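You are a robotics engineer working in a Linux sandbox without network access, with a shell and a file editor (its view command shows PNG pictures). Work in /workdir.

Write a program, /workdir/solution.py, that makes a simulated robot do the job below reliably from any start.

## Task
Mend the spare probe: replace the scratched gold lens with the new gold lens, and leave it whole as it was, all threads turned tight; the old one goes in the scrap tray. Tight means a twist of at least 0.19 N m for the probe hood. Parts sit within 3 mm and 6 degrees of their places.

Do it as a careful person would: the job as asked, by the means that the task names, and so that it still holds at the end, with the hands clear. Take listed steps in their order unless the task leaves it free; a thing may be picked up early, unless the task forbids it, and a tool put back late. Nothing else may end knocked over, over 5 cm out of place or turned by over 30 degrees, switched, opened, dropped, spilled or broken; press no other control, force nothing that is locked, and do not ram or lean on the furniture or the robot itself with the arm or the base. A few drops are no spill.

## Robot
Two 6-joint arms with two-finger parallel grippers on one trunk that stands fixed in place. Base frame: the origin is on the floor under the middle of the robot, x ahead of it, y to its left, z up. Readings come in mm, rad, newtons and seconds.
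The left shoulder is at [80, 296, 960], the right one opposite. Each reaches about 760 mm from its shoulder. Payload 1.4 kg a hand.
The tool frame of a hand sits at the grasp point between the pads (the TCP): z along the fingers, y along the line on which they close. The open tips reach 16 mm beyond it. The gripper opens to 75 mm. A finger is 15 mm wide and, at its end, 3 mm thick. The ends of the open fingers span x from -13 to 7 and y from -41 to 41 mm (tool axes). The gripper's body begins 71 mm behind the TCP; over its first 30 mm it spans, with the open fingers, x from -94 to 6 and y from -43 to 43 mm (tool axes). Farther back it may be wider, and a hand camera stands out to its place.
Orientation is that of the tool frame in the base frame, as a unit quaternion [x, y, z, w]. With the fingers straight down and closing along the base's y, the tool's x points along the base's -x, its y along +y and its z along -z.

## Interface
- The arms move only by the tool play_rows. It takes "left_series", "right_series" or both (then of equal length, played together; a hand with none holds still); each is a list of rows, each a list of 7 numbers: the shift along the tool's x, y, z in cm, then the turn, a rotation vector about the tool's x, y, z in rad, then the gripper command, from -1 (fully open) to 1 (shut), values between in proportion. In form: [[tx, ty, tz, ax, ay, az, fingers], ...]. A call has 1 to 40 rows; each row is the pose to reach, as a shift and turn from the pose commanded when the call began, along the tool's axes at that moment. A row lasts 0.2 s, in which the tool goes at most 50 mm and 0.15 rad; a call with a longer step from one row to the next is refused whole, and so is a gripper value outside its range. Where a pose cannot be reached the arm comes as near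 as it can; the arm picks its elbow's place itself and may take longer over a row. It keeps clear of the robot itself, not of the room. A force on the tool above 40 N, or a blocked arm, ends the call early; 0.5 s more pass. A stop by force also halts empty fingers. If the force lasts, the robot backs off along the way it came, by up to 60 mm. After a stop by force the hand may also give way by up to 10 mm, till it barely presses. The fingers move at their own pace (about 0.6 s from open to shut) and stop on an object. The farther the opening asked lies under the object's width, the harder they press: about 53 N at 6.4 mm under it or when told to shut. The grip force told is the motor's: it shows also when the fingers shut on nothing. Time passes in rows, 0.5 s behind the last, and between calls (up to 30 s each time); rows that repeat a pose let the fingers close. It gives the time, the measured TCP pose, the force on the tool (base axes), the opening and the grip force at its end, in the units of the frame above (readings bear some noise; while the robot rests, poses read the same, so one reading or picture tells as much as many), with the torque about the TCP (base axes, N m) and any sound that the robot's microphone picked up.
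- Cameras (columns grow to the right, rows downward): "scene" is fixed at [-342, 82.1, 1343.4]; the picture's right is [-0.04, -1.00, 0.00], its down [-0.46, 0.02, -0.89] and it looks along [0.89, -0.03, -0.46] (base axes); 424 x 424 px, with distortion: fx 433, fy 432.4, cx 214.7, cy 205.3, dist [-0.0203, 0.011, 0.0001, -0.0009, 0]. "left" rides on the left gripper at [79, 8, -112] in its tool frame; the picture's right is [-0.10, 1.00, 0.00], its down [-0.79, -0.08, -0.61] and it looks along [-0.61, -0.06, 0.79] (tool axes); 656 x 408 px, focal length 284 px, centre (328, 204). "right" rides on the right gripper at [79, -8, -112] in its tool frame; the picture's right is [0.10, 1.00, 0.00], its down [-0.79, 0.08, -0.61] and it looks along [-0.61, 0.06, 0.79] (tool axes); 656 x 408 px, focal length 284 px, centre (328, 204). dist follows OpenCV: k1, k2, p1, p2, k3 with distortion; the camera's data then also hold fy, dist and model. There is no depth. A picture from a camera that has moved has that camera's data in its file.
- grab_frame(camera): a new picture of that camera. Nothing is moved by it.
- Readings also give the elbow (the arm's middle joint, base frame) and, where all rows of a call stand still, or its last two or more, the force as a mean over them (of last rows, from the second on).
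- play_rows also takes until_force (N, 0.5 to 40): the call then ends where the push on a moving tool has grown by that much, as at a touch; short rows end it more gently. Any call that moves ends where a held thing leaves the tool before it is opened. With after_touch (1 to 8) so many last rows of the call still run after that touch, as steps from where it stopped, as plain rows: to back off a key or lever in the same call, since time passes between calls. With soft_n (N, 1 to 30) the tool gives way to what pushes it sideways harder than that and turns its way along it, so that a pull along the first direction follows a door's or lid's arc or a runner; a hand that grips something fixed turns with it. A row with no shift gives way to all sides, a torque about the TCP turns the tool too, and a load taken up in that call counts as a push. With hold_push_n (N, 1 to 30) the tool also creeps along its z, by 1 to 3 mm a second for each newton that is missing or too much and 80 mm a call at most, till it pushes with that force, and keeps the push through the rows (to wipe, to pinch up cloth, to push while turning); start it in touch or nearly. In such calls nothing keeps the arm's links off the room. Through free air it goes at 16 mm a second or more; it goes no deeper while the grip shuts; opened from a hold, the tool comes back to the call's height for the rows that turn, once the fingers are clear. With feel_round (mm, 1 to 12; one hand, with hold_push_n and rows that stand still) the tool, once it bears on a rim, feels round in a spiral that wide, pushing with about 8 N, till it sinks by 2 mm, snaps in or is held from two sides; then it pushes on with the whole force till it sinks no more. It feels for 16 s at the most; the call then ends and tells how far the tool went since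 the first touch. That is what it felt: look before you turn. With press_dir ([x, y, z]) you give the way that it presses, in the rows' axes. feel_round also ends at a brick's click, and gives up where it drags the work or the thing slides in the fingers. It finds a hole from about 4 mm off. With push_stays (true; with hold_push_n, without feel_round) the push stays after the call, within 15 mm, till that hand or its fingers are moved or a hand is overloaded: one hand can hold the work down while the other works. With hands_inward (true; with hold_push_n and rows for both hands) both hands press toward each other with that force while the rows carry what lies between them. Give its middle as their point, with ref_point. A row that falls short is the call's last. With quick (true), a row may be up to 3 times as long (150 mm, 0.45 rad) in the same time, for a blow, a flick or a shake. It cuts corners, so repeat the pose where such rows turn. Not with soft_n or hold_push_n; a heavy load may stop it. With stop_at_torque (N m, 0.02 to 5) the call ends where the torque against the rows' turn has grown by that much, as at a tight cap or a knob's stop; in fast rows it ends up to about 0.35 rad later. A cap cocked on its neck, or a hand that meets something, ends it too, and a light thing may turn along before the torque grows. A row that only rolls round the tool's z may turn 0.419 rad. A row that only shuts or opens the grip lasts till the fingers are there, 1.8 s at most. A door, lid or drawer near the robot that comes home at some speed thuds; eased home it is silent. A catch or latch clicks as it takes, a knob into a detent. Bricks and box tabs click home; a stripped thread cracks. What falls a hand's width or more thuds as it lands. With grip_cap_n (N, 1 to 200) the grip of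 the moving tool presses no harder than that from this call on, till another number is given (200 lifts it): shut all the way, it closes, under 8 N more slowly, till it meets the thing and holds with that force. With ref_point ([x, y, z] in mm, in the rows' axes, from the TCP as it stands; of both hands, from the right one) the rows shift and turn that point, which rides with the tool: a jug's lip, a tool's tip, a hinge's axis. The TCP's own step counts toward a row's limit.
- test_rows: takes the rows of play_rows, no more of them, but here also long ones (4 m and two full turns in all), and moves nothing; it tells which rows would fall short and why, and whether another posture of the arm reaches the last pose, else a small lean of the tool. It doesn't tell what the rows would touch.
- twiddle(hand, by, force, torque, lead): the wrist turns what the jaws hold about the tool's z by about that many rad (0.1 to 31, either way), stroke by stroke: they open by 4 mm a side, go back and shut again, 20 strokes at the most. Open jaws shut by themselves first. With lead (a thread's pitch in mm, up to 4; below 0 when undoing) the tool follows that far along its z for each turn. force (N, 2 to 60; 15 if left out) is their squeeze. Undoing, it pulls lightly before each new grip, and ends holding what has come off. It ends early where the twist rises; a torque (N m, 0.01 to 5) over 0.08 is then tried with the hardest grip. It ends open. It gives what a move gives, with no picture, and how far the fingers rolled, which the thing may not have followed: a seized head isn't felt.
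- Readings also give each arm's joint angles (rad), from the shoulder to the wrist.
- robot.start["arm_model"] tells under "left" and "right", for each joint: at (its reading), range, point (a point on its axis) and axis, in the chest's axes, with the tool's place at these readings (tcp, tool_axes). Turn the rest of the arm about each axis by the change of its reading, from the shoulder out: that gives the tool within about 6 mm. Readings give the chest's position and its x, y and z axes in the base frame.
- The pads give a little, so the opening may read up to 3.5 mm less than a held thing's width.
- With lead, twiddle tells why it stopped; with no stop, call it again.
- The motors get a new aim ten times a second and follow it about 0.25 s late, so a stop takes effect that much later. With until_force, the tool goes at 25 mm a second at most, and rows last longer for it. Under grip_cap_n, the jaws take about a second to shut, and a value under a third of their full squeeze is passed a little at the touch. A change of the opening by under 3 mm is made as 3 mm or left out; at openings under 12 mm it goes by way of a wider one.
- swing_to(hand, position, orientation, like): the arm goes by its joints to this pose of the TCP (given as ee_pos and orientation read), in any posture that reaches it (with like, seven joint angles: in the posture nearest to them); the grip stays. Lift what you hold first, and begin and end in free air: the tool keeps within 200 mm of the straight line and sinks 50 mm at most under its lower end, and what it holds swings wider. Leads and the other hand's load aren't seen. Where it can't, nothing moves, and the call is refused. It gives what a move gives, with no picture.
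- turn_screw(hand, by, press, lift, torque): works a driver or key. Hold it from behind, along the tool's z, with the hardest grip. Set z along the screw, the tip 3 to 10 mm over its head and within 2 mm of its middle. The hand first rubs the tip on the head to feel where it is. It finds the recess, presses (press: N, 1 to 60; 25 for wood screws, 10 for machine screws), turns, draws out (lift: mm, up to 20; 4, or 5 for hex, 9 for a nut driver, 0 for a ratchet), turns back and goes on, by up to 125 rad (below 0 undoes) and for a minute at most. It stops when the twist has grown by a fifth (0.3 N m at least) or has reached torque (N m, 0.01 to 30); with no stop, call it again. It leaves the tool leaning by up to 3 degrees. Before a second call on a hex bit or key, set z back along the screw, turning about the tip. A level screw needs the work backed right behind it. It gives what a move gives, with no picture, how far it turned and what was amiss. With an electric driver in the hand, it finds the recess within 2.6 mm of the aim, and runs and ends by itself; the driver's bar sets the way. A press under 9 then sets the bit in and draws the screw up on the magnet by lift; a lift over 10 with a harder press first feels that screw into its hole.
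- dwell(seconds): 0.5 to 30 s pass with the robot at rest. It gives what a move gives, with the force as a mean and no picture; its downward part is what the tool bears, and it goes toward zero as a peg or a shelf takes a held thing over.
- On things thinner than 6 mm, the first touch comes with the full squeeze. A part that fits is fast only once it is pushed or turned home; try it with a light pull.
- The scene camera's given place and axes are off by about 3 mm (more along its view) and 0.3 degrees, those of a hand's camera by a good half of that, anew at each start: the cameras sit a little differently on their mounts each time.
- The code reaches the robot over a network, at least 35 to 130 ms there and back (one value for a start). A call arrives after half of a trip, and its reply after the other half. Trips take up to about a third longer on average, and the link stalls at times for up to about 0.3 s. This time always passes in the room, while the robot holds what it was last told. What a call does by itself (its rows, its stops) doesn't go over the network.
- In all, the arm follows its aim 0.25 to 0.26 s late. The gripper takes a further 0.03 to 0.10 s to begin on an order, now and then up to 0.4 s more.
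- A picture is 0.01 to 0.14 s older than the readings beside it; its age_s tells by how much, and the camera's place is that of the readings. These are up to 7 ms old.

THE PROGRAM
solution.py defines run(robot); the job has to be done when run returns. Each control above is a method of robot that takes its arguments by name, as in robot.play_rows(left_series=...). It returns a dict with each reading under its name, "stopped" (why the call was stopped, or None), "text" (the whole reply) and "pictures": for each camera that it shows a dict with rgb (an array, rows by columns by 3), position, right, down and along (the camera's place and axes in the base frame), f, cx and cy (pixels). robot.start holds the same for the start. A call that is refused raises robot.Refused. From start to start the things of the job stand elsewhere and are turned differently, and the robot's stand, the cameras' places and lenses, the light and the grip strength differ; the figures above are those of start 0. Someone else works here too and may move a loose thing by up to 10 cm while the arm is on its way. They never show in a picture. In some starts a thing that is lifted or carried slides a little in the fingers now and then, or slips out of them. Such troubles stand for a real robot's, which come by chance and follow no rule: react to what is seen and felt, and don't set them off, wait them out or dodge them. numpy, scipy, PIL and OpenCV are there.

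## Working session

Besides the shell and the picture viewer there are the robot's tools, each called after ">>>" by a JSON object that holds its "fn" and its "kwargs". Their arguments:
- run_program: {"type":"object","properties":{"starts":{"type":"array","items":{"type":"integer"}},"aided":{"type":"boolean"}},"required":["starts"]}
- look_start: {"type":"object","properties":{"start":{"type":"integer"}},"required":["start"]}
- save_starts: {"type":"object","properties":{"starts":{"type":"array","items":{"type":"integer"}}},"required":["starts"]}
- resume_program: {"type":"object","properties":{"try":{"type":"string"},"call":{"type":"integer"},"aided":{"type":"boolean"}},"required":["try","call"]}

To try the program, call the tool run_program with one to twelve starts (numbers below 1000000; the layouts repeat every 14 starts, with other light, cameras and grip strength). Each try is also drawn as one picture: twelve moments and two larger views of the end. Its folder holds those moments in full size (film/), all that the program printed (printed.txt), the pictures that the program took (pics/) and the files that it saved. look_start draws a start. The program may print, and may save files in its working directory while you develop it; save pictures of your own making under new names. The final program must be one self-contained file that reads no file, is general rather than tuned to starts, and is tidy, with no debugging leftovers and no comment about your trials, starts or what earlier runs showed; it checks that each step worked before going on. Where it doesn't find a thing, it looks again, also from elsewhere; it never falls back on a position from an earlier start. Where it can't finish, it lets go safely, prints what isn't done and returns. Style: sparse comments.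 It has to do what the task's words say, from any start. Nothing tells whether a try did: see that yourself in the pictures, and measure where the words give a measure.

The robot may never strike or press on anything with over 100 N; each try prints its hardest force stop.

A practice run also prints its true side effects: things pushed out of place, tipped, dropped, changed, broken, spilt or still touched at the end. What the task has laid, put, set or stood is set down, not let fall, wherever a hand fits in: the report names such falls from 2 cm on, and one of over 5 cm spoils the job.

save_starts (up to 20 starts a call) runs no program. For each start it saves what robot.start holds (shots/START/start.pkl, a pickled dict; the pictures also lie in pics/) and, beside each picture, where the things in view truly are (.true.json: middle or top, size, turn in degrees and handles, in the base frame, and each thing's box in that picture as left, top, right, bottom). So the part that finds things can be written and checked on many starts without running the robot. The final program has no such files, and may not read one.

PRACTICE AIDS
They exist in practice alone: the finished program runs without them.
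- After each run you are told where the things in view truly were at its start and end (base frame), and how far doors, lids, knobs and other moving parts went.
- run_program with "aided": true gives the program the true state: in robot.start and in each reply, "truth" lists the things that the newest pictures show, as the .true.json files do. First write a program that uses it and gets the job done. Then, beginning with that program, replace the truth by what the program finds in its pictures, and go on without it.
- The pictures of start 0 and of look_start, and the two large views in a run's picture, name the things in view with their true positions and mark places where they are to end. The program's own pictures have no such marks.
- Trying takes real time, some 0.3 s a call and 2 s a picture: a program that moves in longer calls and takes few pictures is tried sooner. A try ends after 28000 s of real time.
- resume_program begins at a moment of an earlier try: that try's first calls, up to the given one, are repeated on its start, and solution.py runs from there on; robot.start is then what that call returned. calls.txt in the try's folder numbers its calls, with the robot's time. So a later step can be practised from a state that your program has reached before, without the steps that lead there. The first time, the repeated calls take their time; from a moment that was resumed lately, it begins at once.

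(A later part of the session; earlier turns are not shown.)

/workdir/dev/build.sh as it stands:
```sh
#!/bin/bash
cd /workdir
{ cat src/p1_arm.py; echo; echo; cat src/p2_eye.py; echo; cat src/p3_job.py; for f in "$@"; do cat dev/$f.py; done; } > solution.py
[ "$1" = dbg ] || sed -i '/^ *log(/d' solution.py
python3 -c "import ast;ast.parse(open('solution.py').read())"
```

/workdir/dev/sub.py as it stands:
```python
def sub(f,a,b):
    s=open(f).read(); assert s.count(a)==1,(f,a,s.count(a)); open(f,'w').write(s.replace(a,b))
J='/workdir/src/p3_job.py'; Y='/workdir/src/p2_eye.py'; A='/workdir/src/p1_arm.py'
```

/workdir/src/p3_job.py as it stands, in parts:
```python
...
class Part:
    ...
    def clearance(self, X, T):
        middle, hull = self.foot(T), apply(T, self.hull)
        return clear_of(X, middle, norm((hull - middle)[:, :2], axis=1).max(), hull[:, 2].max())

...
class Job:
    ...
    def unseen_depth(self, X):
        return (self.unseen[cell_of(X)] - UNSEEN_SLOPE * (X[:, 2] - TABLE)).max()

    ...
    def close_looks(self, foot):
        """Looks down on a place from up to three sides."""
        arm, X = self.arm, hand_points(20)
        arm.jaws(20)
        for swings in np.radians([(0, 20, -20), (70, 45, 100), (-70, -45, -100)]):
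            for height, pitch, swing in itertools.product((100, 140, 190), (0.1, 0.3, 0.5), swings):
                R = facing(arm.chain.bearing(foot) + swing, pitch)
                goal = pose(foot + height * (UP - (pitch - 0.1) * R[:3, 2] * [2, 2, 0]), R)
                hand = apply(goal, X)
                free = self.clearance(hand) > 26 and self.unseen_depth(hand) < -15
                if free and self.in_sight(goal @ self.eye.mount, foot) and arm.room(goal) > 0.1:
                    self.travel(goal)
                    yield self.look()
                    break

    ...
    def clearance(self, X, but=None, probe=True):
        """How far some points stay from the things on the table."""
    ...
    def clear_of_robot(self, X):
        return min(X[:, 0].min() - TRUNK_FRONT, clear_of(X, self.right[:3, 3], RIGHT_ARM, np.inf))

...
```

```bash
cd /workdir; cat > /tmp/e7.py <<'EOF'
exec(open('/workdir/dev/sub.py').read())
sub(J,"free = self.clearance(hand) > 26 and self.unseen_depth(hand) < -15","free = self.clearance(hand) > 26 and self.unseen_depth(hand) < -15 and self.clear_of_robot(hand) > -10")
EOF
python3 /tmp/e7.py; sleep 120; pgrep -af t_rec; cat /tmp/r0.txt /tmp/r1.txt; grep -h "STOP play_rows None" runs/053_*/log.txt | wc -l;  grep -c "STOP play_rows None" runs/053_*/log.txt; grep -h "STOP play_rows None" runs/053_start378/log.txt | head -2
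```

```text
028 hood 90 0.59 1 90 0.3
112 blue ring 88 0.6 2 90 -2.2
160 red ring 90 0.59 2 90 -1.3
047 hood 90 0.6 2 90 -0.9
049 hood 90 0.58 3 90 1.6
071 hood 113 0.36 7 53 -2.4
113 blue ring 45 0.7 9 90 -2.0
37
runs/053_start370/log.txt:0
runs/053_start371/log.txt:9
runs/053_start372/log.txt:9
runs/053_start373/log.txt:0
runs/053_start374/log.txt:0
runs/053_start375/log.txt:0
runs/053_start376/log.txt:0
runs/053_start377/log.txt:0
runs/053_start378/log.txt:6
runs/053_start379/log.txt:0
runs/053_start380/log.txt:5
runs/053_start381/log.txt:8
[ 162  359.0] STOP play_rows None | t: 359.0 left_ee_pos: [221.3, 364.1, 883.7] left_orientation: [-0.211, 0.976, 0.019, 0.045] left_ft_force: [2.7, 0.5, 1.4] left_ft_torque: [0.02, 0.07, 0.07] left_gripper_width: 20.5 left_grasp_force: 0.0 left_joint angles: [-0.368, -0.232, 0.0, 2.409, 0.873, 1.595, 0.056] left_elbow: [21.9, 285.1, 1217.1] left hand out of reach, approached as far as the arm can: row 32 (row 32: the arm would meet the robot's body; s
[ 170  393.7] STOP play_rows None | t: 393.7 left_ee_pos: [200.7, 211.1, 876.2] left_orientation: [0.351, 0.935, -0.011, 0.043] left_ft_force: [0.4, 2.2, 0.1] left_ft_torque: [-0.08, 0.36, -0.29] left_gripper_width: 20.5 left_grasp_force: 0.0 left_joint angles: [0.597, -0.248, 0.0, 2.45, 0.848, 1.571, -0.122] left_elbow: [23.1, 325.0, 1215.9] left hand out of reach, approached as far as the arm can: row 14 (row 14: the arm would meet the robot's body; 
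```

```bash
cd /workdir; dev/build.sh; cp solution.py dev/final_v3.py; python3 -m pyflakes solution.py 2>&1 | head; awk 'length>132' solution.py | wc -l; wc -l solution.py
```

```text
python3.13: No module named pyflakes
0
1572 solution.py
```

>>> {"fn": "run_program", "kwargs": {"starts": [400,401,402,403,404,405,406,407,408,409,410,411]}}

```text
start 400: the program ran to its end; ended at 1040 s after 602 calls; force stops 0; side effects: none; picture: runs/054_start400/film.png
truly, at the start (base frame, mm): gold lens middle [498.0, 64.0, 750.0], turned -98.0 degrees; red stop ring middle [407.0, 124.0, 849.0], turned -45.0 degrees; probe hood middle [407.0, 124.0, 837.0], turned -45.0 degrees; scrap tray top [384.0, -74.0, 743.0], turned -79.0 degrees; scrap tray middle [384.0, -74.0, 752.0], turned -79.0 degrees; optical flat case middle [166.0, 350.0, 749.0], turned -47.0 degrees; leaflet middle [571.0, 369.0, 873.0], turned -47.0 degrees
truly, at the end (base frame, mm): red stop ring middle [406.0, 124.0, 849.0], turned -30.0 degrees; probe hood middle [407.0, 124.0, 837.0], turned 138.0 degrees; scratched gold lens middle [387.0, -75.0, 754.0], turned -7.0 degrees; scrap tray top [384.0, -74.0, 743.0], turned -79.0 degrees; leaflet middle [571.0, 369.0, 873.0], turned -47.0 degrees; optical flat case middle [166.0, 350.0, 749.0], turned -47.0 degrees; scrap tray middle [384.0, -74.0, 752.0], turned -79.0 degrees; brown mailer right back ear middle [64.0, 490.0, 741.0], turned to 0.0 degrees (shut 90.0, open 0.0); brown mailer right lid wing middle [115.0, 556.0, 741.0], turned to 0.0 degrees (shut 90.0, open 0.0)
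truly, parts that move: brown mailer right back ear turns from 90 (shut) to 0 (open) degrees: 0 at the start, 0 to 0 on the way, 0 at the end; brown mailer right lid wing turns from 90 (shut) to 0 (open) degrees: 0 at the start, 0 to 0 on the way, 0 at the end

start 401: the program ran to its end; ended at 1498 s after 816 calls; force stops 0; side effects: none; picture: runs/054_start401/film.png
truly, at the start (base frame, mm): gold lens middle [434.0, 3.0, 750.0], turned -13.0 degrees; red stop ring middle [442.0, 159.0, 849.0], turned -45.0 degrees; probe hood middle [442.0, 159.0, 837.0], turned -45.0 degrees; scrap tray top [547.0, 127.0, 743.0], turned 57.0 degrees; optical flat case middle [202.0, 385.0, 749.0], turned -47.0 degrees; scrap tray middle [547.0, 127.0, 752.0], turned 57.0 degrees; leaflet middle [605.0, 387.0, 873.0], turned -50.0 degrees; brown mailer right inner wall middle [93.0, 416.0, 741.0], turned to 0.0 degrees (shut 90.0, open 0.0)
truly, at the end (base frame, mm): red stop ring middle [441.0, 159.0, 849.0], turned -45.0 degrees; probe hood middle [442.0, 159.0, 837.0], turned 146.0 degrees; scratched gold lens middle [552.0, 122.0, 754.0], turned 31.0 degrees; scrap tray top [547.0, 127.0, 743.0], turned 57.0 degrees; optical flat case middle [202.0, 385.0, 749.0], turned -47.0 degrees; leaflet middle [605.0, 387.0, 873.0], turned -50.0 degrees; scrap tray middle [547.0, 127.0, 752.0], turned 57.0 degrees; brown mailer right inner wall middle [93.0, 416.0, 741.0], turned to 0.0 degrees (shut 90.0, open 0.0)
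truly, parts that move: brown mailer right inner wall turns from 90 (shut) to 0 (open) degrees: 0 at the start, 0 to 0 on the way, 0 at the end; brown mailer right back ear turns from 90 (shut) to 0 (open) degrees: 0 at the start, 0 to 0 on the way, 0 at the end
Mishap: it slipped out of the fingers.
Mishap: it slipped out of the fingers.

start 402: the program ran to its end; ended at 1170 s after 688 calls; force stops 0; side effects: none; picture: runs/054_start402/film.png
truly, at the start (base frame, mm): gold lens middle [383.0, 70.0, 750.0], turned -92.0 degrees; red stop ring middle [477.0, 124.0, 849.0], turned -45.0 degrees; probe hood middle [477.0, 124.0, 837.0], turned -45.0 degrees; scrap tray top [569.0, 61.0, 743.0], turned -113.0 degrees; optical flat case middle [237.0, 350.0, 749.0], turned -47.0 degrees; scrap tray middle [569.0, 61.0, 752.0], turned -113.0 degrees; leaflet middle [632.0, 331.0, 873.0], turned -56.0 degrees; brown mailer right outer wall middle [83.0, 426.0, 741.0], turned to -0.0 degrees (shut 90.0, open 0.0)
truly, at the end (base frame, mm): red stop ring middle [477.0, 123.0, 849.0], turned -44.0 degrees; probe hood middle [477.0, 124.0, 837.0], turned 141.0 degrees; scratched gold lens middle [569.0, 59.0, 754.0], turned -48.0 degrees; scrap tray top [569.0, 61.0, 743.0], turned -113.0 degrees; leaflet middle [632.0, 331.0, 873.0], turned -56.0 degrees; scrap tray middle [569.0, 61.0, 752.0], turned -113.0 degrees; brown mailer right back ear middle [135.0, 490.0, 741.0], turned to 0.0 degrees (shut 90.0, open 0.0); brown mailer right outer wall middle [83.0, 426.0, 741.0], turned to -0.0 degrees (shut 90.0, open 0.0); brown mailer right lid wing middle [186.0, 556.0, 741.0], turned to 0.0 degrees (shut 90.0, open 0.0)
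truly, parts that move: brown mailer right outer wall turns from 90 (shut) to 0 (open) degrees: -0 at the start, -0 to -0 on the way, -0 at the end; brown mailer right back ear turns from 90 (shut) to 0 (open) degrees: 0 at the start, 0 to 0 on the way, 0 at the end; brown mailer right lid wing turns from 90 (shut) to 0 (open) degrees: 0 at the start, 0 to 0 on the way, 0 at the end

start 403: the program ran to its end; ended at 1227 s after 685 calls; force stops 0; side effects: none; picture: runs/054_start403/film.png
truly, at the start (base frame, mm): gold lens middle [497.0, 185.0, 750.0], turned -5.0 degrees; red stop ring middle [407.0, 124.0, 849.0], turned -45.0 degrees; probe hood middle [407.0, 124.0, 837.0], turned -45.0 degrees; scrap tray top [513.0, 72.0, 743.0], turned 128.0 degrees; leaflet middle [548.0, 364.0, 873.0], turned -37.0 degrees; scrap tray middle [513.0, 72.0, 752.0], turned 128.0 degrees; brown mailer right back ear middle [64.0, 490.0, 741.0], turned to 0.0 degrees (shut 90.0, open 0.0); brown mailer right outer wall middle [12.0, 426.0, 741.0], turned to -0.0 degrees (shut 90.0, open 0.0)
truly, at the end (base frame, mm): red stop ring middle [407.0, 123.0, 849.0], turned -47.0 degrees; probe hood middle [407.0, 124.0, 837.0], turned 138.0 degrees; scratched gold lens middle [517.0, 73.0, 754.0], turned 16.0 degrees; scrap tray top [513.0, 72.0, 743.0], turned 128.0 degrees; leaflet middle [548.0, 364.0, 873.0], turned -37.0 degrees; scrap tray middle [513.0, 72.0, 752.0], turned 128.0 degrees
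truly, parts that move: brown mailer right back ear turns from 90 (shut) to 0 (open) degrees: 0 at the start, 0 to 0 on the way, 0 at the end; brown mailer right outer wall turns from 90 (shut) to 0 (open) degrees: -0 at the start, -0 to -0 on the way, -0 at the end; brown mailer right lid wing turns from 90 (shut) to 0 (open) degrees: 0 at the start, 0 to 0 on the way, 0 at the end
Mishap: the new lens is not where it was.

start 404: the program ran to its end; ended at 1308 s after 702 calls; force stops 0; side effects: none; picture: runs/054_start404/film.png
truly, at the start (base frame, mm): gold lens middle [471.0, 49.0, 750.0], turned -157.0 degrees; red stop ring middle [407.0, 124.0, 849.0], turned -45.0 degrees; probe hood middle [407.0, 124.0, 837.0], turned -45.0 degrees; scrap tray top [316.0, 54.0, 743.0], turned 8.0 degrees; optical flat case middle [166.0, 350.0, 749.0], turned -47.0 degrees; scrap tray middle [316.0, 54.0, 752.0], turned 8.0 degrees; leaflet middle [620.0, 294.0, 873.0], turned -52.0 degrees
truly, at the end (base frame, mm): red stop ring middle [407.0, 125.0, 849.0], turned -88.0 degrees; probe hood middle [407.0, 124.0, 837.0], turned 135.0 degrees; scratched gold lens middle [316.0, 49.0, 754.0], turned -92.0 degrees; scrap tray top [316.0, 54.0, 743.0], turned 8.0 degrees; leaflet middle [620.0, 294.0, 873.0], turned -52.0 degrees; optical flat case middle [166.0, 350.0, 749.0], turned -47.0 degrees; scrap tray middle [316.0, 54.0, 752.0], turned 8.0 degrees; brown mailer right lid wing middle [115.0, 556.0, 741.0], turned to 0.0 degrees (shut 90.0, open 0.0)
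truly, parts that move: brown mailer right lid wing turns from 90 (shut) to 0 (open) degrees: 0 at the start, 0 to 0 on the way, 0 at the end
Mishap: it slipped out of the fingers.
Mishap: it slipped out of the fingers.

start 405: the program ran to its end; ended at 1166 s after 656 calls; force stops 0; side effects: none; picture: runs/054_start405/film.png
truly, at the start (base frame, mm): gold lens middle [468.0, 166.0, 750.0], turned -168.0 degrees; red stop ring middle [513.0, 89.0, 849.0], turned -45.0 degrees; probe hood middle [513.0, 89.0, 837.0], turned -45.0 degrees; scrap tray top [634.0, -20.0, 743.0], turned -91.0 degrees; sphere case middle [201.0, 244.0, 752.0], turned -47.0 degrees; optical flat case middle [272.0, 315.0, 749.0], turned -47.0 degrees; brown mailer right inner wall middle [164.0, 345.0, 741.0], turned to 0.0 degrees (shut 90.0, open 0.0); leaflet middle [611.0, 332.0, 873.0], turned -57.0 degrees
truly, at the end (base frame, mm): red stop ring middle [512.0, 89.0, 849.0], turned -44.0 degrees; probe hood middle [513.0, 89.0, 837.0], turned 139.0 degrees; scratched gold lens middle [631.0, -17.0, 754.0], turned -19.0 degrees; scrap tray top [634.0, -20.0, 743.0], turned -91.0 degrees; optical flat case middle [272.0, 315.0, 749.0], turned -47.0 degrees; leaflet middle [611.0, 332.0, 873.0], turned -57.0 degrees; sphere case middle [201.0, 244.0, 752.0], turned -47.0 degrees; brown mailer right inner wall middle [164.0, 345.0, 741.0], turned to 0.0 degrees (shut 90.0, open 0.0)
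truly, parts that move: brown mailer right inner wall turns from 90 (shut) to 0 (open) degrees: 0 at the start, 0 to 0 on the way, 0 at the end; brown mailer right lid wing turns from 90 (shut) to 0 (open) degrees: 0 at the start, 0 to 0 on the way, 0 at the end

start 406: the program ran to its end; ended at 1033 s after 601 calls; force stops 0; side effects: none; picture: runs/054_start406/film.png
truly, at the start (base frame, mm): gold lens middle [500.0, -53.0, 750.0], turned 78.0 degrees; red stop ring middle [442.0, 159.0, 849.0], turned -45.0 degrees; probe hood middle [442.0, 159.0, 837.0], turned -45.0 degrees; scrap tray top [450.0, 34.0, 743.0], turned -38.0 degrees; scrap tray middle [450.0, 34.0, 752.0], turned -38.0 degrees; optical flat case middle [202.0, 385.0, 749.0], turned -47.0 degrees; leaflet middle [553.0, 325.0, 873.0], turned -47.0 degrees
truly, at the end (base frame, mm): red stop ring middle [442.0, 159.0, 849.0], turned -43.0 degrees; probe hood middle [442.0, 159.0, 837.0], turned 136.0 degrees; scratched gold lens middle [452.0, 35.0, 754.0], turned 1.0 degrees; scrap tray top [450.0, 34.0, 743.0], turned -38.0 degrees; leaflet middle [553.0, 325.0, 873.0], turned -47.0 degrees; optical flat case middle [202.0, 385.0, 749.0], turned -47.0 degrees; scrap tray middle [450.0, 34.0, 752.0], turned -38.0 degrees; brown mailer right back ear middle [99.0, 525.0, 741.0], turned to 0.0 degrees (shut 90.0, open 0.0)
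truly, parts that move: brown mailer right back ear turns from 90 (shut) to 0 (open) degrees: 0 at the start, 0 to 0 on the way, 0 at the end

start 407: the program ran to its end; ended at 1199 s after 651 calls; force stops 0; side effects: none; picture: runs/054_start407/film.png
truly, at the start (base frame, mm): gold lens middle [518.0, -39.0, 750.0], turned 105.0 degrees; probe hood middle [513.0, 159.0, 837.0], turned -45.0 degrees; scrap tray top [654.0, 88.0, 743.0], turned -45.0 degrees; optical flat case middle [272.0, 385.0, 749.0], turned -47.0 degrees; scrap tray middle [654.0, 88.0, 752.0], turned -45.0 degrees
truly, at the end (base frame, mm): red stop ring middle [513.0, 159.0, 849.0], turned -29.0 degrees; probe hood middle [513.0, 159.0, 837.0], turned 117.0 degrees; scratched gold lens middle [646.0, 90.0, 754.0], turned -77.0 degrees; scrap tray top [654.0, 88.0, 743.0], turned -45.0 degrees; leaflet middle [710.0, 318.0, 873.0], turned -35.0 degrees; scrap tray middle [654.0, 88.0, 752.0], turned -45.0 degrees

start 408: the program ran to its end; ended at 1139 s after 655 calls; force stops 0; side effects: none; picture: runs/054_start408/film.png
truly, at the start (base frame, mm): gold lens middle [598.0, 104.0, 750.0], turned -25.0 degrees; red stop ring middle [513.0, 230.0, 849.0], turned -45.0 degrees; probe hood middle [513.0, 230.0, 837.0], turned -45.0 degrees; scrap tray top [458.0, 127.0, 743.0], turned 12.0 degrees; sphere case middle [202.0, 385.0, 752.0], turned -47.0 degrees; optical flat case middle [272.0, 456.0, 749.0], turned -47.0 degrees; scrap tray middle [458.0, 127.0, 752.0], turned 12.0 degrees; brown mailer right inner wall middle [164.0, 487.0, 741.0], turned to 0.0 degrees (shut 90.0, open 0.0); brown mailer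 right wall top middle [141.0, 509.0, 741.0], turned to 0.0 degrees (shut 90.0, open 0.0); leaflet middle [629.0, 441.0, 873.0], turned -45.0 degrees
truly, at the end (base frame, mm): red stop ring middle [513.0, 230.0, 849.0], turned -45.0 degrees; probe hood middle [513.0, 230.0, 837.0], turned 139.0 degrees; scratched gold lens middle [460.0, 126.0, 754.0], turned -123.0 degrees; scrap tray top [458.0, 127.0, 743.0], turned 12.0 degrees; scrap tray middle [458.0, 127.0, 752.0], turned 12.0 degrees; optical flat case middle [272.0, 456.0, 749.0], turned -47.0 degrees; sphere case middle [202.0, 385.0, 752.0], turned -47.0 degrees; leaflet middle [629.0, 441.0, 873.0], turned -45.0 degrees; brown mailer right inner wall middle [164.0, 487.0, 741.0], turned to 0.0 degrees (shut 90.0, open 0.0); brown mailer right wall top middle [141.0, 509.0, 741.0], turned to 0.0 degrees (shut 90.0, open 0.0); brown mailer right outer wall middle [118.0, 532.0, 741.0], turned to -0.0 degrees (shut 90.0, open 0.0)
truly, parts that move: brown mailer right inner wall turns from 90 (shut) to 0 (open) degrees: 0 at the start, 0 to 0 on the way, 0 at the end; brown mailer right wall top turns from 90 (shut) to 0 (open) degrees: 0 at the start, 0 to 0 on the way, 0 at the end; brown mailer right outer wall turns from 90 (shut) to 0 (open) degrees: -0 at the start, -0 to -0 on the way, -0 at the end

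start 409: the program ran to its end; ended at 1239 s after 704 calls; force stops 0; side effects: none; picture: runs/054_start409/film.png
truly, at the start (base frame, mm): gold lens middle [543.0, -96.0, 750.0], turned 157.0 degrees; red stop ring middle [442.0, 159.0, 849.0], turned -45.0 degrees; probe hood middle [442.0, 159.0, 837.0], turned -45.0 degrees; scrap tray top [482.0, 16.0, 743.0], turned 92.0 degrees; leaflet middle [528.0, 306.0, 873.0], turned -47.0 degrees; optical flat case middle [202.0, 385.0, 749.0], turned -47.0 degrees; scrap tray middle [482.0, 16.0, 752.0], turned 92.0 degrees
truly, at the end (base frame, mm): red stop ring middle [442.0, 158.0, 849.0], turned -31.0 degrees; probe hood middle [442.0, 159.0, 837.0], turned 139.0 degrees; scratched gold lens middle [485.0, 16.0, 754.0], turned -28.0 degrees; scrap tray top [482.0, 16.0, 743.0], turned 92.0 degrees; leaflet middle [528.0, 306.0, 873.0], turned -47.0 degrees; optical flat case middle [202.0, 385.0, 749.0], turned -47.0 degrees; scrap tray middle [482.0, 16.0, 752.0], turned 92.0 degrees
truly, parts that move: brown mailer right back ear turns from 90 (shut) to 0 (open) degrees: 0 at the start, 0 to 0 on the way, 0 at the end; brown mailer right inner wall turns from 90 (shut) to 0 (open) degrees: 0 at the start, 0 to 0 on the way, 0 at the end
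Mishap: the hood is not where it was.

start 410: the program ran to its end; ended at 1325 s after 664 calls; force stops 0; side effects: none; picture: runs/054_start410/film.png
truly, at the start (base frame, mm): gold lens middle [531.0, 37.0, 750.0], turned 145.0 degrees; red stop ring middle [477.0, 194.0, 849.0], turned -45.0 degrees; probe hood middle [477.0, 194.0, 837.0], turned -45.0 degrees; scrap tray top [619.0, 124.0, 743.0], turned -45.0 degrees; brown mailer right back ear middle [135.0, 561.0, 741.0], turned to 0.0 degrees (shut 90.0, open 0.0); optical flat case middle [237.0, 421.0, 749.0], turned -47.0 degrees; brown mailer right inner wall middle [128.0, 451.0, 741.0], turned to 0.0 degrees (shut 90.0, open 0.0); brown mailer right lid wing middle [186.0, 627.0, 741.0], turned to 0.0 degrees (shut 90.0, open 0.0); brown mailer right outer wall middle [83.0, 497.0, 741.0], turned to -0.0 degrees (shut 90.0, open 0.0); sphere case middle [166.0, 350.0, 752.0], turned -47.0 degrees; brown mailer lid middle [116.0, 696.0, 741.0], turned to -0.0 degrees (shut 90.0, open 0.0); brown mailer tuck flap middle [171.0, 751.0, 741.0], turned to -0.0 degrees (shut 90.0, open 0.0); leaflet middle [273.0, 853.0, 873.0], turned -45.0 degrees
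truly, at the end (base frame, mm): gold lens middle [477.0, 195.0, 819.0], turned 157.0 degrees; blue lens middle [477.0, 195.0, 834.0], turned -45.0 degrees; red stop ring middle [478.0, 195.0, 849.0], turned -45.0 degrees; probe hood middle [641.0, 281.0, 762.0], turned -140.0 degrees; scratched gold lens middle [622.0, 126.0, 754.0], turned -18.0 degrees; scrap tray top [619.0, 124.0, 743.0], turned -45.0 degrees; leaflet middle [631.0, 454.0, 873.0], turned -45.0 degrees; scrap tray middle [619.0, 124.0, 752.0], turned -45.0 degrees; brown mailer right outer wall middle [83.0, 497.0, 741.0], turned to -0.0 degrees (shut 90.0, open 0.0); brown mailer right back ear middle [135.0, 561.0, 741.0], turned to 0.0 degrees (shut 90.0, open 0.0)
truly, parts that move: brown mailer right back ear turns from 90 (shut) to 0 (open) degrees: 0 at the start, 0 to 0 on the way, 0 at the end; brown mailer right inner wall turns from 90 (shut) to 0 (open) degrees: 0 at the start, 0 to 0 on the way, 0 at the end; brown mailer right lid wing turns from 90 (shut) to 0 (open) degrees: 0 at the start, 0 to 0 on the way, 0 at the end; brown mailer right outer wall turns from 90 (shut) to 0 (open) degrees: -0 at the start, -0 to -0 on the way, -0 at the end; brown mailer lid turns from 90 (shut) to 0 (open) degrees: -0 at the start, -0 to -0 on the way, -0 at the end; brown mailer tuck flap turns from 90 (shut) to 0 (open) degrees: -0 at the start, -0 to -0 on the way, -0 at the end; brown mailer back wall turns from 90 (shut) to 0 (open) degrees: -0 at the start, -0 to -0 on the way, -0 at the end; brown mailer right wall top turns from 90 (shut) to 0 (open) degrees: 0 at the start, 0 to 0 on the way, 0 at the end
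Mishap: it slipped out of the fingers.
Mishap: the hood was not found.
Mishap: the hood was not found.
Mishap: the hood was not found.
Stopped: the same step keeps failing. Not done: the hood is not on the probe; the hood is not checked as tight.

start 411: the program ran to its end; ended at 1150 s after 662 calls; force stops 0; side effects: none; picture: runs/054_start411/film.png
truly, at the start (base frame, mm): gold lens middle [413.0, -30.0, 750.0], turned 18.0 degrees; probe hood middle [477.0, 124.0, 837.0], turned -45.0 degrees; scrap tray top [571.0, 61.0, 743.0], turned -84.0 degrees; sphere case middle [166.0, 279.0, 752.0], turned -47.0 degrees; optical flat case middle [237.0, 350.0, 749.0], turned -47.0 degrees; scrap tray middle [571.0, 61.0, 752.0], turned -84.0 degrees; leaflet middle [671.0, 282.0, 873.0], turned -58.0 degrees
truly, at the end (base frame, mm): red stop ring middle [477.0, 124.0, 849.0], turned -14.0 degrees; probe hood middle [477.0, 124.0, 837.0], turned 142.0 degrees; scratched gold lens middle [570.0, 58.0, 754.0], turned -93.0 degrees; leaflet middle [671.0, 282.0, 873.0], turned -58.0 degrees; scrap tray middle [572.0, 61.0, 752.0], turned -84.0 degrees
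```

```bash
cd /workdir && ls runs/054_start410 && cat runs/054_start410/printed.txt && ls runs/054_start410/pics | tail -40 && tail -30 runs/054_start410/calls.txt | cut -c1-200
```

```text
calls.txt
film
film.png
pics
printed.txt
solution.py
Mishap: it slipped out of the fingers.
Mishap: the hood was not found.
Mishap: the hood was not found.
Mishap: the hood was not found.
Stopped: the same step keeps failing. Not done: the hood is not on the probe; the hood is not checked as tight.
666_left.json
666_left.png
668_left.json
668_left.png
670_left.json
670_left.png
672_left.json
672_left.png
674_left.json
674_left.png
676_left.json
676_left.png
680_left.json
680_left.png
682_left.json
682_left.png
685_left.json
685_left.png
689_left.json
689_left.png
691_left.json
691_left.png
694_left.json
694_left.png
696_left.json
696_left.png
698_left.json
698_left.png
701_left.json
701_left.png
704_left.json
704_left.png
709_left.json
709_left.png
712_left.json
712_left.png
715_left.json
715_left.png
717_left.json
717_left.png
635 1227.5 s grab_frame
636 1235.3 s play_rows
637 1241.4 s play_rows
638 1241.5 s grab_frame
639 1245.3 s play_rows
640 1245.5 s grab_frame
641 1251.5 s play_rows
642 1251.6 s grab_frame
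643 1270.7 s play_rows
644 1276.9 s play_rows
645 1277.0 s grab_frame
646 1281.2 s play_rows
647 1283.6 s play_rows
648 1283.7 s grab_frame
649 1286.2 s play_rows
650 1291.0 s play_rows
651 1293.1 s play_rows
652 1293.2 s grab_frame
653 1294.1 s play_rows
654 1298.0 s play_rows
655 1298.1 s grab_frame
656 1300.1 s play_rows
657 1303.5 s play_rows
658 1303.6 s grab_frame
659 1309.6 s play_rows
660 1309.7 s grab_frame
661 1317.6 s play_rows
662 1318.7 s play_rows
663 1321.3 s play_rows
664 1325.4 s play_rows
```

```bash
cd /workdir && wc -l src/*.py && cat src/p2_eye.py
```

```text
  259 src/p1_arm.py
  394 src/p2_eye.py
  926 src/p3_job.py
 1579 total
# ---------------------------------------------------------------- shapes

def circle(z, r, n, at=(0, 0)):
    a = (np.arange(n) + 0.5) * 2 * np.pi / n
    return np.c_[at[0] + r * np.cos(a), at[1] + r * np.sin(a), np.full(n, z)], np.c_[-np.sin(a), np.cos(a), 0 * a]


def line(p, q, n):
    p, q = np.array(p, float), np.array(q, float)
    return np.linspace(p, q, n + 2)[1:-1], np.tile((q - p) / norm(q - p), (n, 1))


class Shape:
    """A turned part: solids (z0, z1, r0, r1), rims (z, r) and straight flanks (z0, z1, r)."""

    def __init__(self, solids, rims=(), flanks=()):
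        self.solids, self.rims, self.flanks = list(solids), list(rims), list(flanks)

    def put(self, other, z, seen=True):
        self.solids += [(a + z, b + z, r, s) for a, b, r, s in other.solids]
        if seen:
            self.rims += [(a + z, r) for a, r in other.rims]
            self.flanks += [(a + z, b + z, r) for a, b, r in other.flanks]
        return self

    def curves(self, eye):
        found = [circle(z, r, 48) for z, r in self.rims]
        for z0, z1, r in self.flanks:
            for side in (-1, 1):
                a = np.arctan2(eye[1], eye[0]) + side * np.arccos(min(0.99, r / norm(eye[:2])))
                x, y = r * np.cos(a), r * np.sin(a)
                found.append(line([x, y, z0], [x, y, z1], int((z1 - z0) / 3)))
        return found

    def edges(self, eye):
        """Points on the edges that are seen from the eye, and the edges' directions."""
        X, D = (np.vstack(part) for part in zip(*self.curves(eye)))
        rays = X[:, None] + ((eye - X) / norm(eye - X, axis=1, keepdims=True))[:, None] * np.geomspace(1, 160, 70)[:, None]
        r = norm(rays[..., :2], axis=2) - np.where(norm(X[:, :2], axis=1, keepdims=True) > 28, 1.2, -0.15)
        seen = np.ones(len(X), bool)
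        for z0, z1, r0, r1 in self.solids:
            seen &= ~(r < np.interp(rays[..., 2], [z0 + 0.1, z1 - 0.1], [r0, r1], left=-9, right=-9)).any(1)
        return X[seen], D[seen]

    def hull(self):
        return np.vstack([circle(z, r, 24)[0] for z0, z1, r0, r1 in self.solids for z, r in ((z0, r0), (z1, r1))])


PLATE, PLATE_TOP = np.array([44.3, 34.4]), 6.7
SCREWS = np.array([[1, 1], [-1, 1], [-1, -1], [1, -1]]) * [36.15, 26.1]
SEAT, RING_STEP, SPIGOT = 74.7, 15.0, 6.0
HOOD_TOP, HOOD_HEIGHT, THREAD = 129.4, 64.8, 4.0

RING = Shape([(-15, 0, 15, 15), (-21, -15, 11, 11)], [(-0.2, 15), (-0.2, 11.3), (-15, 15)], [(-15, 0, 15)])
HOOD = Shape([(-64.8, -7.15, 22.2, 22.2), (-7.15, 0, 22.2, 14.1)],
             [(0, 8.68), (0, 14.1), (-7.15, 22.2), (-64.8, 22.2)], [(-64.8, -48, 22.2)])
TOPPLED_RING = Shape([], [(-15, 11), (-21, 11), (-21, 8.5)], [(-21, -15, 11)]).put(RING, 0)
TOPPLED_HOOD = Shape([], [(-64.8, 18), (-42.4, 22.2), (-19.3, 22.2)], [(-48, -7.15, 22.2)]).put(HOOD, 0)


class Probe(Shape):
    """The probe's fixed body, in a frame on the table under its axis."""

    def __init__(self, rings=0):
        super().__init__([(PLATE_TOP, 21.15, 26.85, 26.85), (21.15, 67, 20.75, 20.75), (67, SEAT, 20.75, 16.5)],
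                         [(21.15, 26.85), (21.15, 20.75)], [(21.15, 64, 20.75)])
        if rings:
            top = SEAT + rings * RING_STEP
            self.solids += [(SEAT, top, 15, 15)]
            self.rims += [(SEAT + k * RING_STEP, 15) for k in range(rings)] + [(top - 0.2, 15), (top - 0.2, 11.3)]
            self.flanks += [(SEAT, top, 15)]

    def curves(self, eye):
        found = super().curves(eye)
        corners = np.c_[np.sign(SCREWS) * PLATE, np.full(4, PLATE_TOP)]
        for k, screw in enumerate(SCREWS):
            found.append(line(corners[k], corners[k - 1], 12))
            X, D = circle(PLATE_TOP, 3.3, 20, screw)
            X[(X[:, :2] - screw) @ (eye[:2] - screw) < 0, 2] += 4.6
            found.append((X, D))
        return found


# ---------------------------------------------------------------- pictures

FINGER = [(5, -1, 17), (-11, -1, 17), (5, 4.5, 17), (-11, 4.5, 17), (7, -1, -71), (-70, -1, -71),
          (7, 24, -71), (-70, 24, -71), (7, 14, -30)]
HAND = [(x, y, z) for x in (7, -94) for y in (-62, 62) for z in (-66, -90)]
# lowest and highest hue, least saturation
COLOURS = {"gold": (33, 80, 0.25), "orange": (8, 32, 0.5), "red": (315, 370, 0.3), "blue": (208, 240, 0.52)}


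class View:
    """A picture of the hand camera, and where that camera was."""

    def __init__(self, picture, arm):
        self.rgb = cv2.GaussianBlur(picture["rgb"].astype(np.float32), (0, 0), 0.6)
        self.f, self.centre = picture["f"], np.array([picture["cx"], picture["cy"]])
        axes = Rotation.from_matrix(np.c_[picture["right"], picture["down"], picture["along"]]).as_matrix()
        self.camera = pose(picture["position"], axes)
        self.q, self.mount = arm.q, inv(arm.reading) @ self.camera
        self.frame = cv2.erode(np.ones(self.rgb.shape[:2], np.uint8), np.ones((7, 7)), borderValue=0)
        self.open = self.frame.copy()
        for side in (-1, 1):
            self.cover(apply(arm.reading, np.add(FINGER, [0, arm.width / 2, 0]) * [1, side, 1]))
        self.cover(apply(arm.reading, HAND))

    def project(self, X):
        Y = apply(inv(self.camera), X)
        return self.centre + self.f * Y[..., :2] / np.maximum(Y[..., 2:], 5)

    def on_level(self, u, z):
        ray = np.c_[(np.reshape(u, (-1, 2)) - self.centre) / self.f, np.ones(np.size(u) // 2)] @ self.camera[:3, :3].T
        return self.camera[:3, 3] + ray * (z - self.camera[2, 3]) / np.minimum(ray[:, 2:], -0.02)

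    def cover(self, X):
        hull = cv2.convexHull(np.round(self.project(X)).astype(np.int32))
        cv2.fillConvexPoly(self.open, hull, 0)
        cv2.polylines(self.open, [hull], True, 0, 5)

    def pick(self, image, u):
        """An image's values at some points; 0 outside it."""
        x, y = np.moveaxis(np.round(u).astype(int), -1, 0)
        inside = (x >= 0) & (x < image.shape[1]) & (y >= 0) & (y < image.shape[0])
        return image[y * inside, x * inside] * inside

    def outline(self, shape, T):
        X, D = shape.edges(apply(inv(T), self.camera[:3, 3]))
        u = self.project(apply(T, X))
        along = self.project(apply(T, X + 0.1 * D)) - u
        along /= norm(along, axis=1)[:, None] + 1e-9
        seen = self.pick(self.open, u) > 0
        return X[seen], u[seen], along[seen] @ [[0, 1], [-1, 0]]

    def nearest_edges(self, u, normal, reach):
        d = np.arange(-reach - 1, reach + 1.01, 0.5)
        profile = 0
        for k in (-1, 0, 1):
            m = (u[:, None] + d[:, None] * normal[:, None] + k * normal[:, None, ::-1] * [1, -1]).astype(np.float32)
            profile = profile + cv2.remap(self.rgb, m[..., 0], m[..., 1], cv2.INTER_CUBIC) / 3
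        slope = norm(profile[:, 2:] - profile[:, :-2], axis=2)
        left, middle, right = slope[:, :-2], slope[:, 1:-1], slope[:, 2:]
        merit = ((middle >= right) & (middle > left)) * np.minimum(middle, 30) * np.exp(-1.4 * (d[2:-2] / reach) ** 2)
        best = np.arange(len(u)), merit.argmax(1)
        a, b, c = left[best], middle[best], right[best]
        offset = d[2:-2][best[1]] + 0.25 * np.clip((a - c) / np.minimum(a - 2 * b + c, -1e-6), -1, 1)
        return u + offset[:, None] * normal, np.clip((b - 2.5) / 8, 0, 1) * (merit[best] > 0)

    def best_shift(self, shape, T, reach):
        """The shift across the view, within about that reach, at which a shape's edges match best."""
        _, u, normal = self.outline(shape, T)
        scale = apply(inv(self.camera), apply(T, shape.hull().mean(0)))[2] / self.f
        reach = int(np.clip(reach / scale, 6, 40))
        pad = ((reach, reach), (reach, reach), (0, 0))
        smooth = cv2.GaussianBlur(self.rgb, (0, 0), 0.8)
        gx, gy = (np.pad(cv2.Sobel(smooth, -1, *d) / 8 * self.open[..., None], pad) for d in ((1, 0), (0, 1)))
        match = np.zeros((2 * reach + 1, 2 * reach + 1))
        for (x, y), (nx, ny) in zip(np.round(u).astype(int), normal):
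            box = np.s_[y:y + 2 * reach + 1, x:x + 2 * reach + 1]
            across, along = norm(gx[box] * nx + gy[box] * ny, axis=2), norm(gx[box] * ny - gy[box] * nx, axis=2)
            match += (across - along) / (across + along + 4)
        y, x = np.unravel_index(match.argmax(), match.shape)
        return self.camera[:3, :2] @ [x - reach, y - reach] * scale

    def refine(self, shape, T, spread, d):
        prior, score = inv(spread), 0.0
        information = prior
        for reach in (6, 4, 3, 2, 2):
            X, u, normal = self.outline(shape, nudged(T, d))
            if len(X) < 30:
                return 0.0, d, spread
            edge, strength = self.nearest_edges(u, normal, reach)

            def misses(d):
                return ((self.project(apply(nudged(T, d), X)) - edge) * normal).sum(1)

            r = misses(d)
            J = np.transpose([(misses(d + e) - r) / e.sum() for e in np.diag([1e-2] * 3 + [1e-4] * 3)])
            for k in range(5):
                weight = strength / (1 + (r / (reach / 5 * (1 + 2 * (k == 0)))) ** 2) / 0.7 ** 2
                information = prior + J.T * weight @ J
                d = d - np.linalg.solve(information, prior @ d + J.T @ (weight * r))
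                r = misses(d)
            score = np.mean((np.abs(r) < 0.7) & (strength > 0.1))
        return score, d, inv(information)

    def fit(self, shape, T, spread, reach):
        """Fits a shape's edges near pose T. Gives the share that match, the correction and its spread."""
        best = self.refine(shape, T, spread, np.zeros(6))
        if best[0] < 0.75:
            shift = self.best_shift(shape, T, reach)
            for depth in (0, -4, 4):
                start = np.r_[shift + depth * (T[:3, 3] - self.camera[:3, 3]) / norm(T[:3, 3] - self.camera[:3, 3]), 0, 0, 0]
                best = max(best, self.refine(shape, T, spread, start), key=lambda fit: fit[0])
        return best

    def support(self, shape, T):
        """How much of a shape's outline lies on edges and how much is in view; points that crowd together count less."""
        _, u, normal = self.outline(shape, T)
        if len(u) == 0:
            return np.zeros(2)
        edge, strength = self.nearest_edges(u, normal, 2)
        weight = 1 / (norm(u[:, None] - u, axis=2) < 4).sum(1)
        return np.array([weight @ ((norm(edge - u, axis=1) < 0.7) & (strength > 0.1)), weight.sum()])

    def dark_spots(self):
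        """The middles of round dark spots, and their radii in pixels."""
        grey = self.rgb[..., 1]
        around = cv2.morphologyEx(grey, cv2.MORPH_CLOSE, np.ones((45, 45)))
        dark = ((grey < 0.5 * around) & (self.open > 0)).astype(np.uint8)
        spots = []
        for contour in cv2.findContours(dark, cv2.RETR_LIST, cv2.CHAIN_APPROX_NONE)[0]:
            if len(contour) >= 6:
                (x, y), (a, b), _ = cv2.fitEllipse(contour)
                if 2 < max(a, b) < 70 and min(a, b) > 0.35 * max(a, b) and cv2.contourArea(contour) > 0.6 * a * b:
                    spots.append((x, y, (max(a, b) + 1) / 2))
        return np.reshape(spots, (-1, 3))

    def spots_of(self, spots, z, radius):
        """Where the dark spots of about that radius lie on a level."""
        X = self.on_level(spots[:, :2], z)
        size = spots[:, 2] * apply(inv(self.camera), X)[:, 2] / self.f / radius
        return X[(size > 0.7) & (size < 1.45)]

    def tint(self, u):
        """Where the picture is even, and how much less blue it is than most of the even ones among these points."""
        light = np.log(cv2.GaussianBlur(self.rgb, (0, 0), 1.5) + 4)
        slope = np.hypot(cv2.Sobel(light, -1, 1, 0), cv2.Sobel(light, -1, 0, 1)).max(2) / 8
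        blue = cv2.GaussianBlur(light[..., 2] - light[..., 0], (0, 0), 1.5)
        even = ((slope < 0.028) & (self.open > 0)).astype(np.uint8)
        u = u[self.pick(even, u) > 0]
        return even, (np.percentile(self.pick(blue, u), 65) if len(u) >= 10 else np.inf) - blue

    def bare_top(self, u):
        """The even, bluish region on which most of these points lie."""
        even, tint = self.tint(u)
        even &= np.abs(tint) < 0.09
        labels = cv2.connectedComponents(cv2.morphologyEx(even, cv2.MORPH_OPEN, np.ones((3, 3))), connectivity=4)[1]
        votes = np.bincount(self.pick(labels, u))
        return np.isin(labels, 1 + np.flatnonzero(votes[1:] >= 6)).astype(np.uint8)

    def silver(self, u):
        """What is grey beside the bluish table on which these points lie."""
        tint = self.tint(u)[1]
        return cv2.morphologyEx(self.open & (tint > 0.11) & (tint < 0.42), cv2.MORPH_OPEN, np.ones((7, 7)))

    def colour(self, name):
        hue, saturation, value = cv2.split(cv2.cvtColor(cv2.GaussianBlur(self.rgb, (0, 0), 0.8) / 255, cv2.COLOR_RGB2HSV))
        low, high, least = COLOURS[name]
        return (((hue - low) % 360 < high - low) & (saturation > least) & (value > 0.08) & (self.open > 0)).astype(np.uint8)

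    def share(self, name, X):
        """How much of the outline round some points has a colour."""
        inside = self.painted(self.project(X))
        return cv2.countNonZero(inside & self.colour(name)) / max(1, cv2.countNonZero(inside))

    def painted(self, u):
        hull = cv2.convexHull(np.round(8 * u).astype(np.int32))
        return cv2.fillConvexPoly(np.zeros_like(self.open), hull, 1, shift=3) & self.open

    def blobs(self, mask, z, least, most):
        """Where the patches of a mask with a radius between two bounds lie on a level."""
        found = []
        for patch in patches(mask, 25):
            middle, radius = cv2.minEnclosingCircle(patch)
            X = self.on_level(middle, z)[0]
            if least < radius * apply(inv(self.camera), X)[2] / self.f < most:
                found.append(X)
        return found

    def fit_box(self, patch, corners):
        """Fits the outline of a box on the table to a patch. Gives their overlap and the box's pose."""
        def placed(x):
            return pose([x[0], x[1], TABLE], turn(UP * x[2] / 50))

        def overlap(x):
            box = self.painted(self.project(apply(placed(x), corners)))
            return cv2.countNonZero(box & seen) / max(1, cv2.countNonZero(box | seen))

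        seen, best = self.painted(patch), (0.0, None)
        middle = self.on_level(np.argwhere(seen).mean(0)[::-1], TABLE + corners[:, 2].mean())[0, :2]
        for yaw in np.arange(4) * np.pi / 4:
            x, step = np.r_[middle, 50 * yaw], 12.0
            while step > 0.7:
                trial = max((x + step * e for e in np.vstack([np.zeros(3), np.eye(3), -np.eye(3)])), key=overlap)
                x, step = trial, step / 2 if (trial == x).all() else step
            best = max(best, (overlap(x), placed(x)), key=lambda fit: fit[0])
        return best


def patches(mask, least):
    """The outlines of a mask's patches, largest first."""
    mask = cv2.morphologyEx(mask, cv2.MORPH_CLOSE, np.ones((3, 3)))
    hulls = [cv2.convexHull(c) for c in cv2.findContours(mask, cv2.RETR_EXTERNAL, cv2.CHAIN_APPROX_SIMPLE)[0]]
    return sorted((h[:, 0] for h in hulls if cv2.contourArea(h) > least), key=cv2.contourArea, reverse=True)


def spread_of(shift, degrees, axes=np.eye(3)):
    A = np.kron(np.eye(2), axes)
    return A @ np.diag(np.r_[shift, np.radians(degrees)] ** 2) @ A.T


class Tracker:
    """A Kalman filter for the probe's place, the joints' offsets and play, and the camera's seat."""

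    OFFSET, PLAY, SEATING = np.s_[3:9], np.s_[9:15], np.s_[15:]
    SLACK = np.array([3, 1, 1.5, 2, 3, 3]) / 1000
    FIRST_GUESS = np.r_[0, 0, 0, np.array([0, -10, 15, -10, 0, 0]) / 1000, np.zeros(12)]
    FIRST_SPREAD = np.diag(np.r_[60, 60, 0.3, np.array([15, 20, 25, 45, 35, 40]) / 1000, SLACK, 2, 2, 2.5, [0.004] * 3] ** 2)

    def __init__(self, arm):
        self.arm, self.q, self.mount = arm, arm.q, None
        self.x, self.spread = self.FIRST_GUESS, self.FIRST_SPREAD
        arm.error = self.x[self.OFFSET]

    def probe(self, x=None):
        x = self.x if x is None else x
        return pose([x[0], x[1], TABLE], turn(UP * x[2]))

    def camera(self, x=None):
        x = self.x if x is None else x
        return self.arm.chain.pose(self.arm.q + x[self.OFFSET] + x[self.PLAY]) @ self.seat(x)

    def seat(self, x=None):
        return nudged(self.mount, (self.x if x is None else x)[self.SEATING])

    def look(self):
        view = View(self.arm.robot.grab_frame(camera="left")["pictures"]["left"], self.arm)
        self.mount = view.mount if self.mount is None else self.mount
        moved, self.q = np.abs(self.arm.q - self.q), self.arm.q
        keep, noise = np.ones(21), np.zeros(21)
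        keep[self.PLAY] = np.exp(-moved / 0.008)
        noise[self.PLAY] = self.SLACK ** 2 * (1.05 - keep[self.PLAY] ** 2)
        noise[self.OFFSET] = (np.array([1, 8, 8, 10, 2, 1]) / 1000 * moved[:4].max()) ** 2
        self.x, self.spread = self.x * keep, self.spread * np.outer(keep, keep) + np.diag(noise)
        self.arm.error = self.x[self.OFFSET] + self.x[self.PLAY]
        view.camera = self.camera()
        return view

    def recall(self, view):
        """An earlier view, with its camera placed by what is known now."""
        view.camera = self.arm.chain.pose(view.q + self.x[self.OFFSET]) @ self.seat()
        return view

    def measure(self, view, shape, reach=10):
        """Fits the probe in a view; gives the share of edges that match, and the filter's new state."""
        x = self.x.copy()
        T = self.probe(x)
        J = np.transpose([gap(view.camera @ inv(self.camera(x + e)) @ self.probe(x + e), T) / 1e-5 for e in np.eye(21) * 1e-5])
        before = J @ self.spread @ J.T
        score, d, after = view.fit(shape, T, before, reach)
        gain = self.spread @ J.T @ inv(before)
        seen = inv(view.camera) @ nudged(T, d)
        for _ in range(3):
            x += gain @ gap(view.camera @ seen, view.camera @ inv(self.camera(x)) @ self.probe(x))
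        return score, x, self.spread - gain @ (before - after) @ gain.T

    def accept(self, view, x, spread):
        self.x, self.spread = x, (spread + spread.T) / 2
        self.arm.error = x[self.OFFSET] + x[self.PLAY]
        view.camera = self.camera()

    def find_probe(self, view):
        """Looks for the hood's hole above two of the plate's screws."""
        spots, tried, best = view.dark_spots(), [], (0.6,)
        screws = view.spots_of(spots, TABLE + 9, 3.7)[:, :2]
        for hole in view.spots_of(spots, TABLE + HOOD_TOP, 8.7)[:, :2]:
            near = screws[norm(screws - hole, axis=1) < 75]
            for (a, b), (m, n) in itertools.product(itertools.combinations(near, 2), itertools.permutations(SCREWS, 2)):
                yaw = np.arctan2(*(b - a)[::-1]) - np.arctan2(*(n - m)[::-1])
                middle = (a + b) / 2 - turn(UP * yaw)[:2, :2] @ (m + n) / 2
                place = np.r_[middle, (yaw + np.pi / 2) % np.pi - np.pi / 2]
                if abs(norm(b - a) / norm(n - m) - 1) > 0.12 or norm(middle - hole) > 22:
                    continue
                if any(norm((place - old) * [1, 1, 50]) < 8 for old in tried):
                    continue
                tried.append(place)
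                tilt = np.r_[(hole - middle) / HOOD_TOP @ [[0, 1], [-1, 0]], 0]
                shape = Probe().put(HOOD, HOOD_TOP)
                score, d, _ = view.refine(shape, self.probe(place), spread_of([20] * 3, [5] * 3), np.r_[0, 0, 0, tilt])
                if score > best[0] and norm(d[3:5]) < 0.15 and norm(d[:3]) < 35:
                    best = score, place, inv(view.camera) @ nudged(self.probe(place), d)
        if len(best) == 1:
            return False
        x, self.spread = np.r_[best[1], self.FIRST_GUESS[3:]], self.FIRST_SPREAD
        for _ in range(4):
            T = inv(self.camera(x)) @ self.probe(x)
            J = np.transpose([gap(inv(self.camera(x + e)) @ self.probe(x + e), T) / 1e-5 for e in np.eye(21) * 1e-5])
            x += self.spread @ J.T @ np.linalg.solve(J @ self.spread @ J.T, gap(best[2], T))
        self.accept(view, x, self.spread)
        self.accept(view, *self.measure(view, Probe().put(HOOD, HOOD_TOP))[1:])
        return True
```

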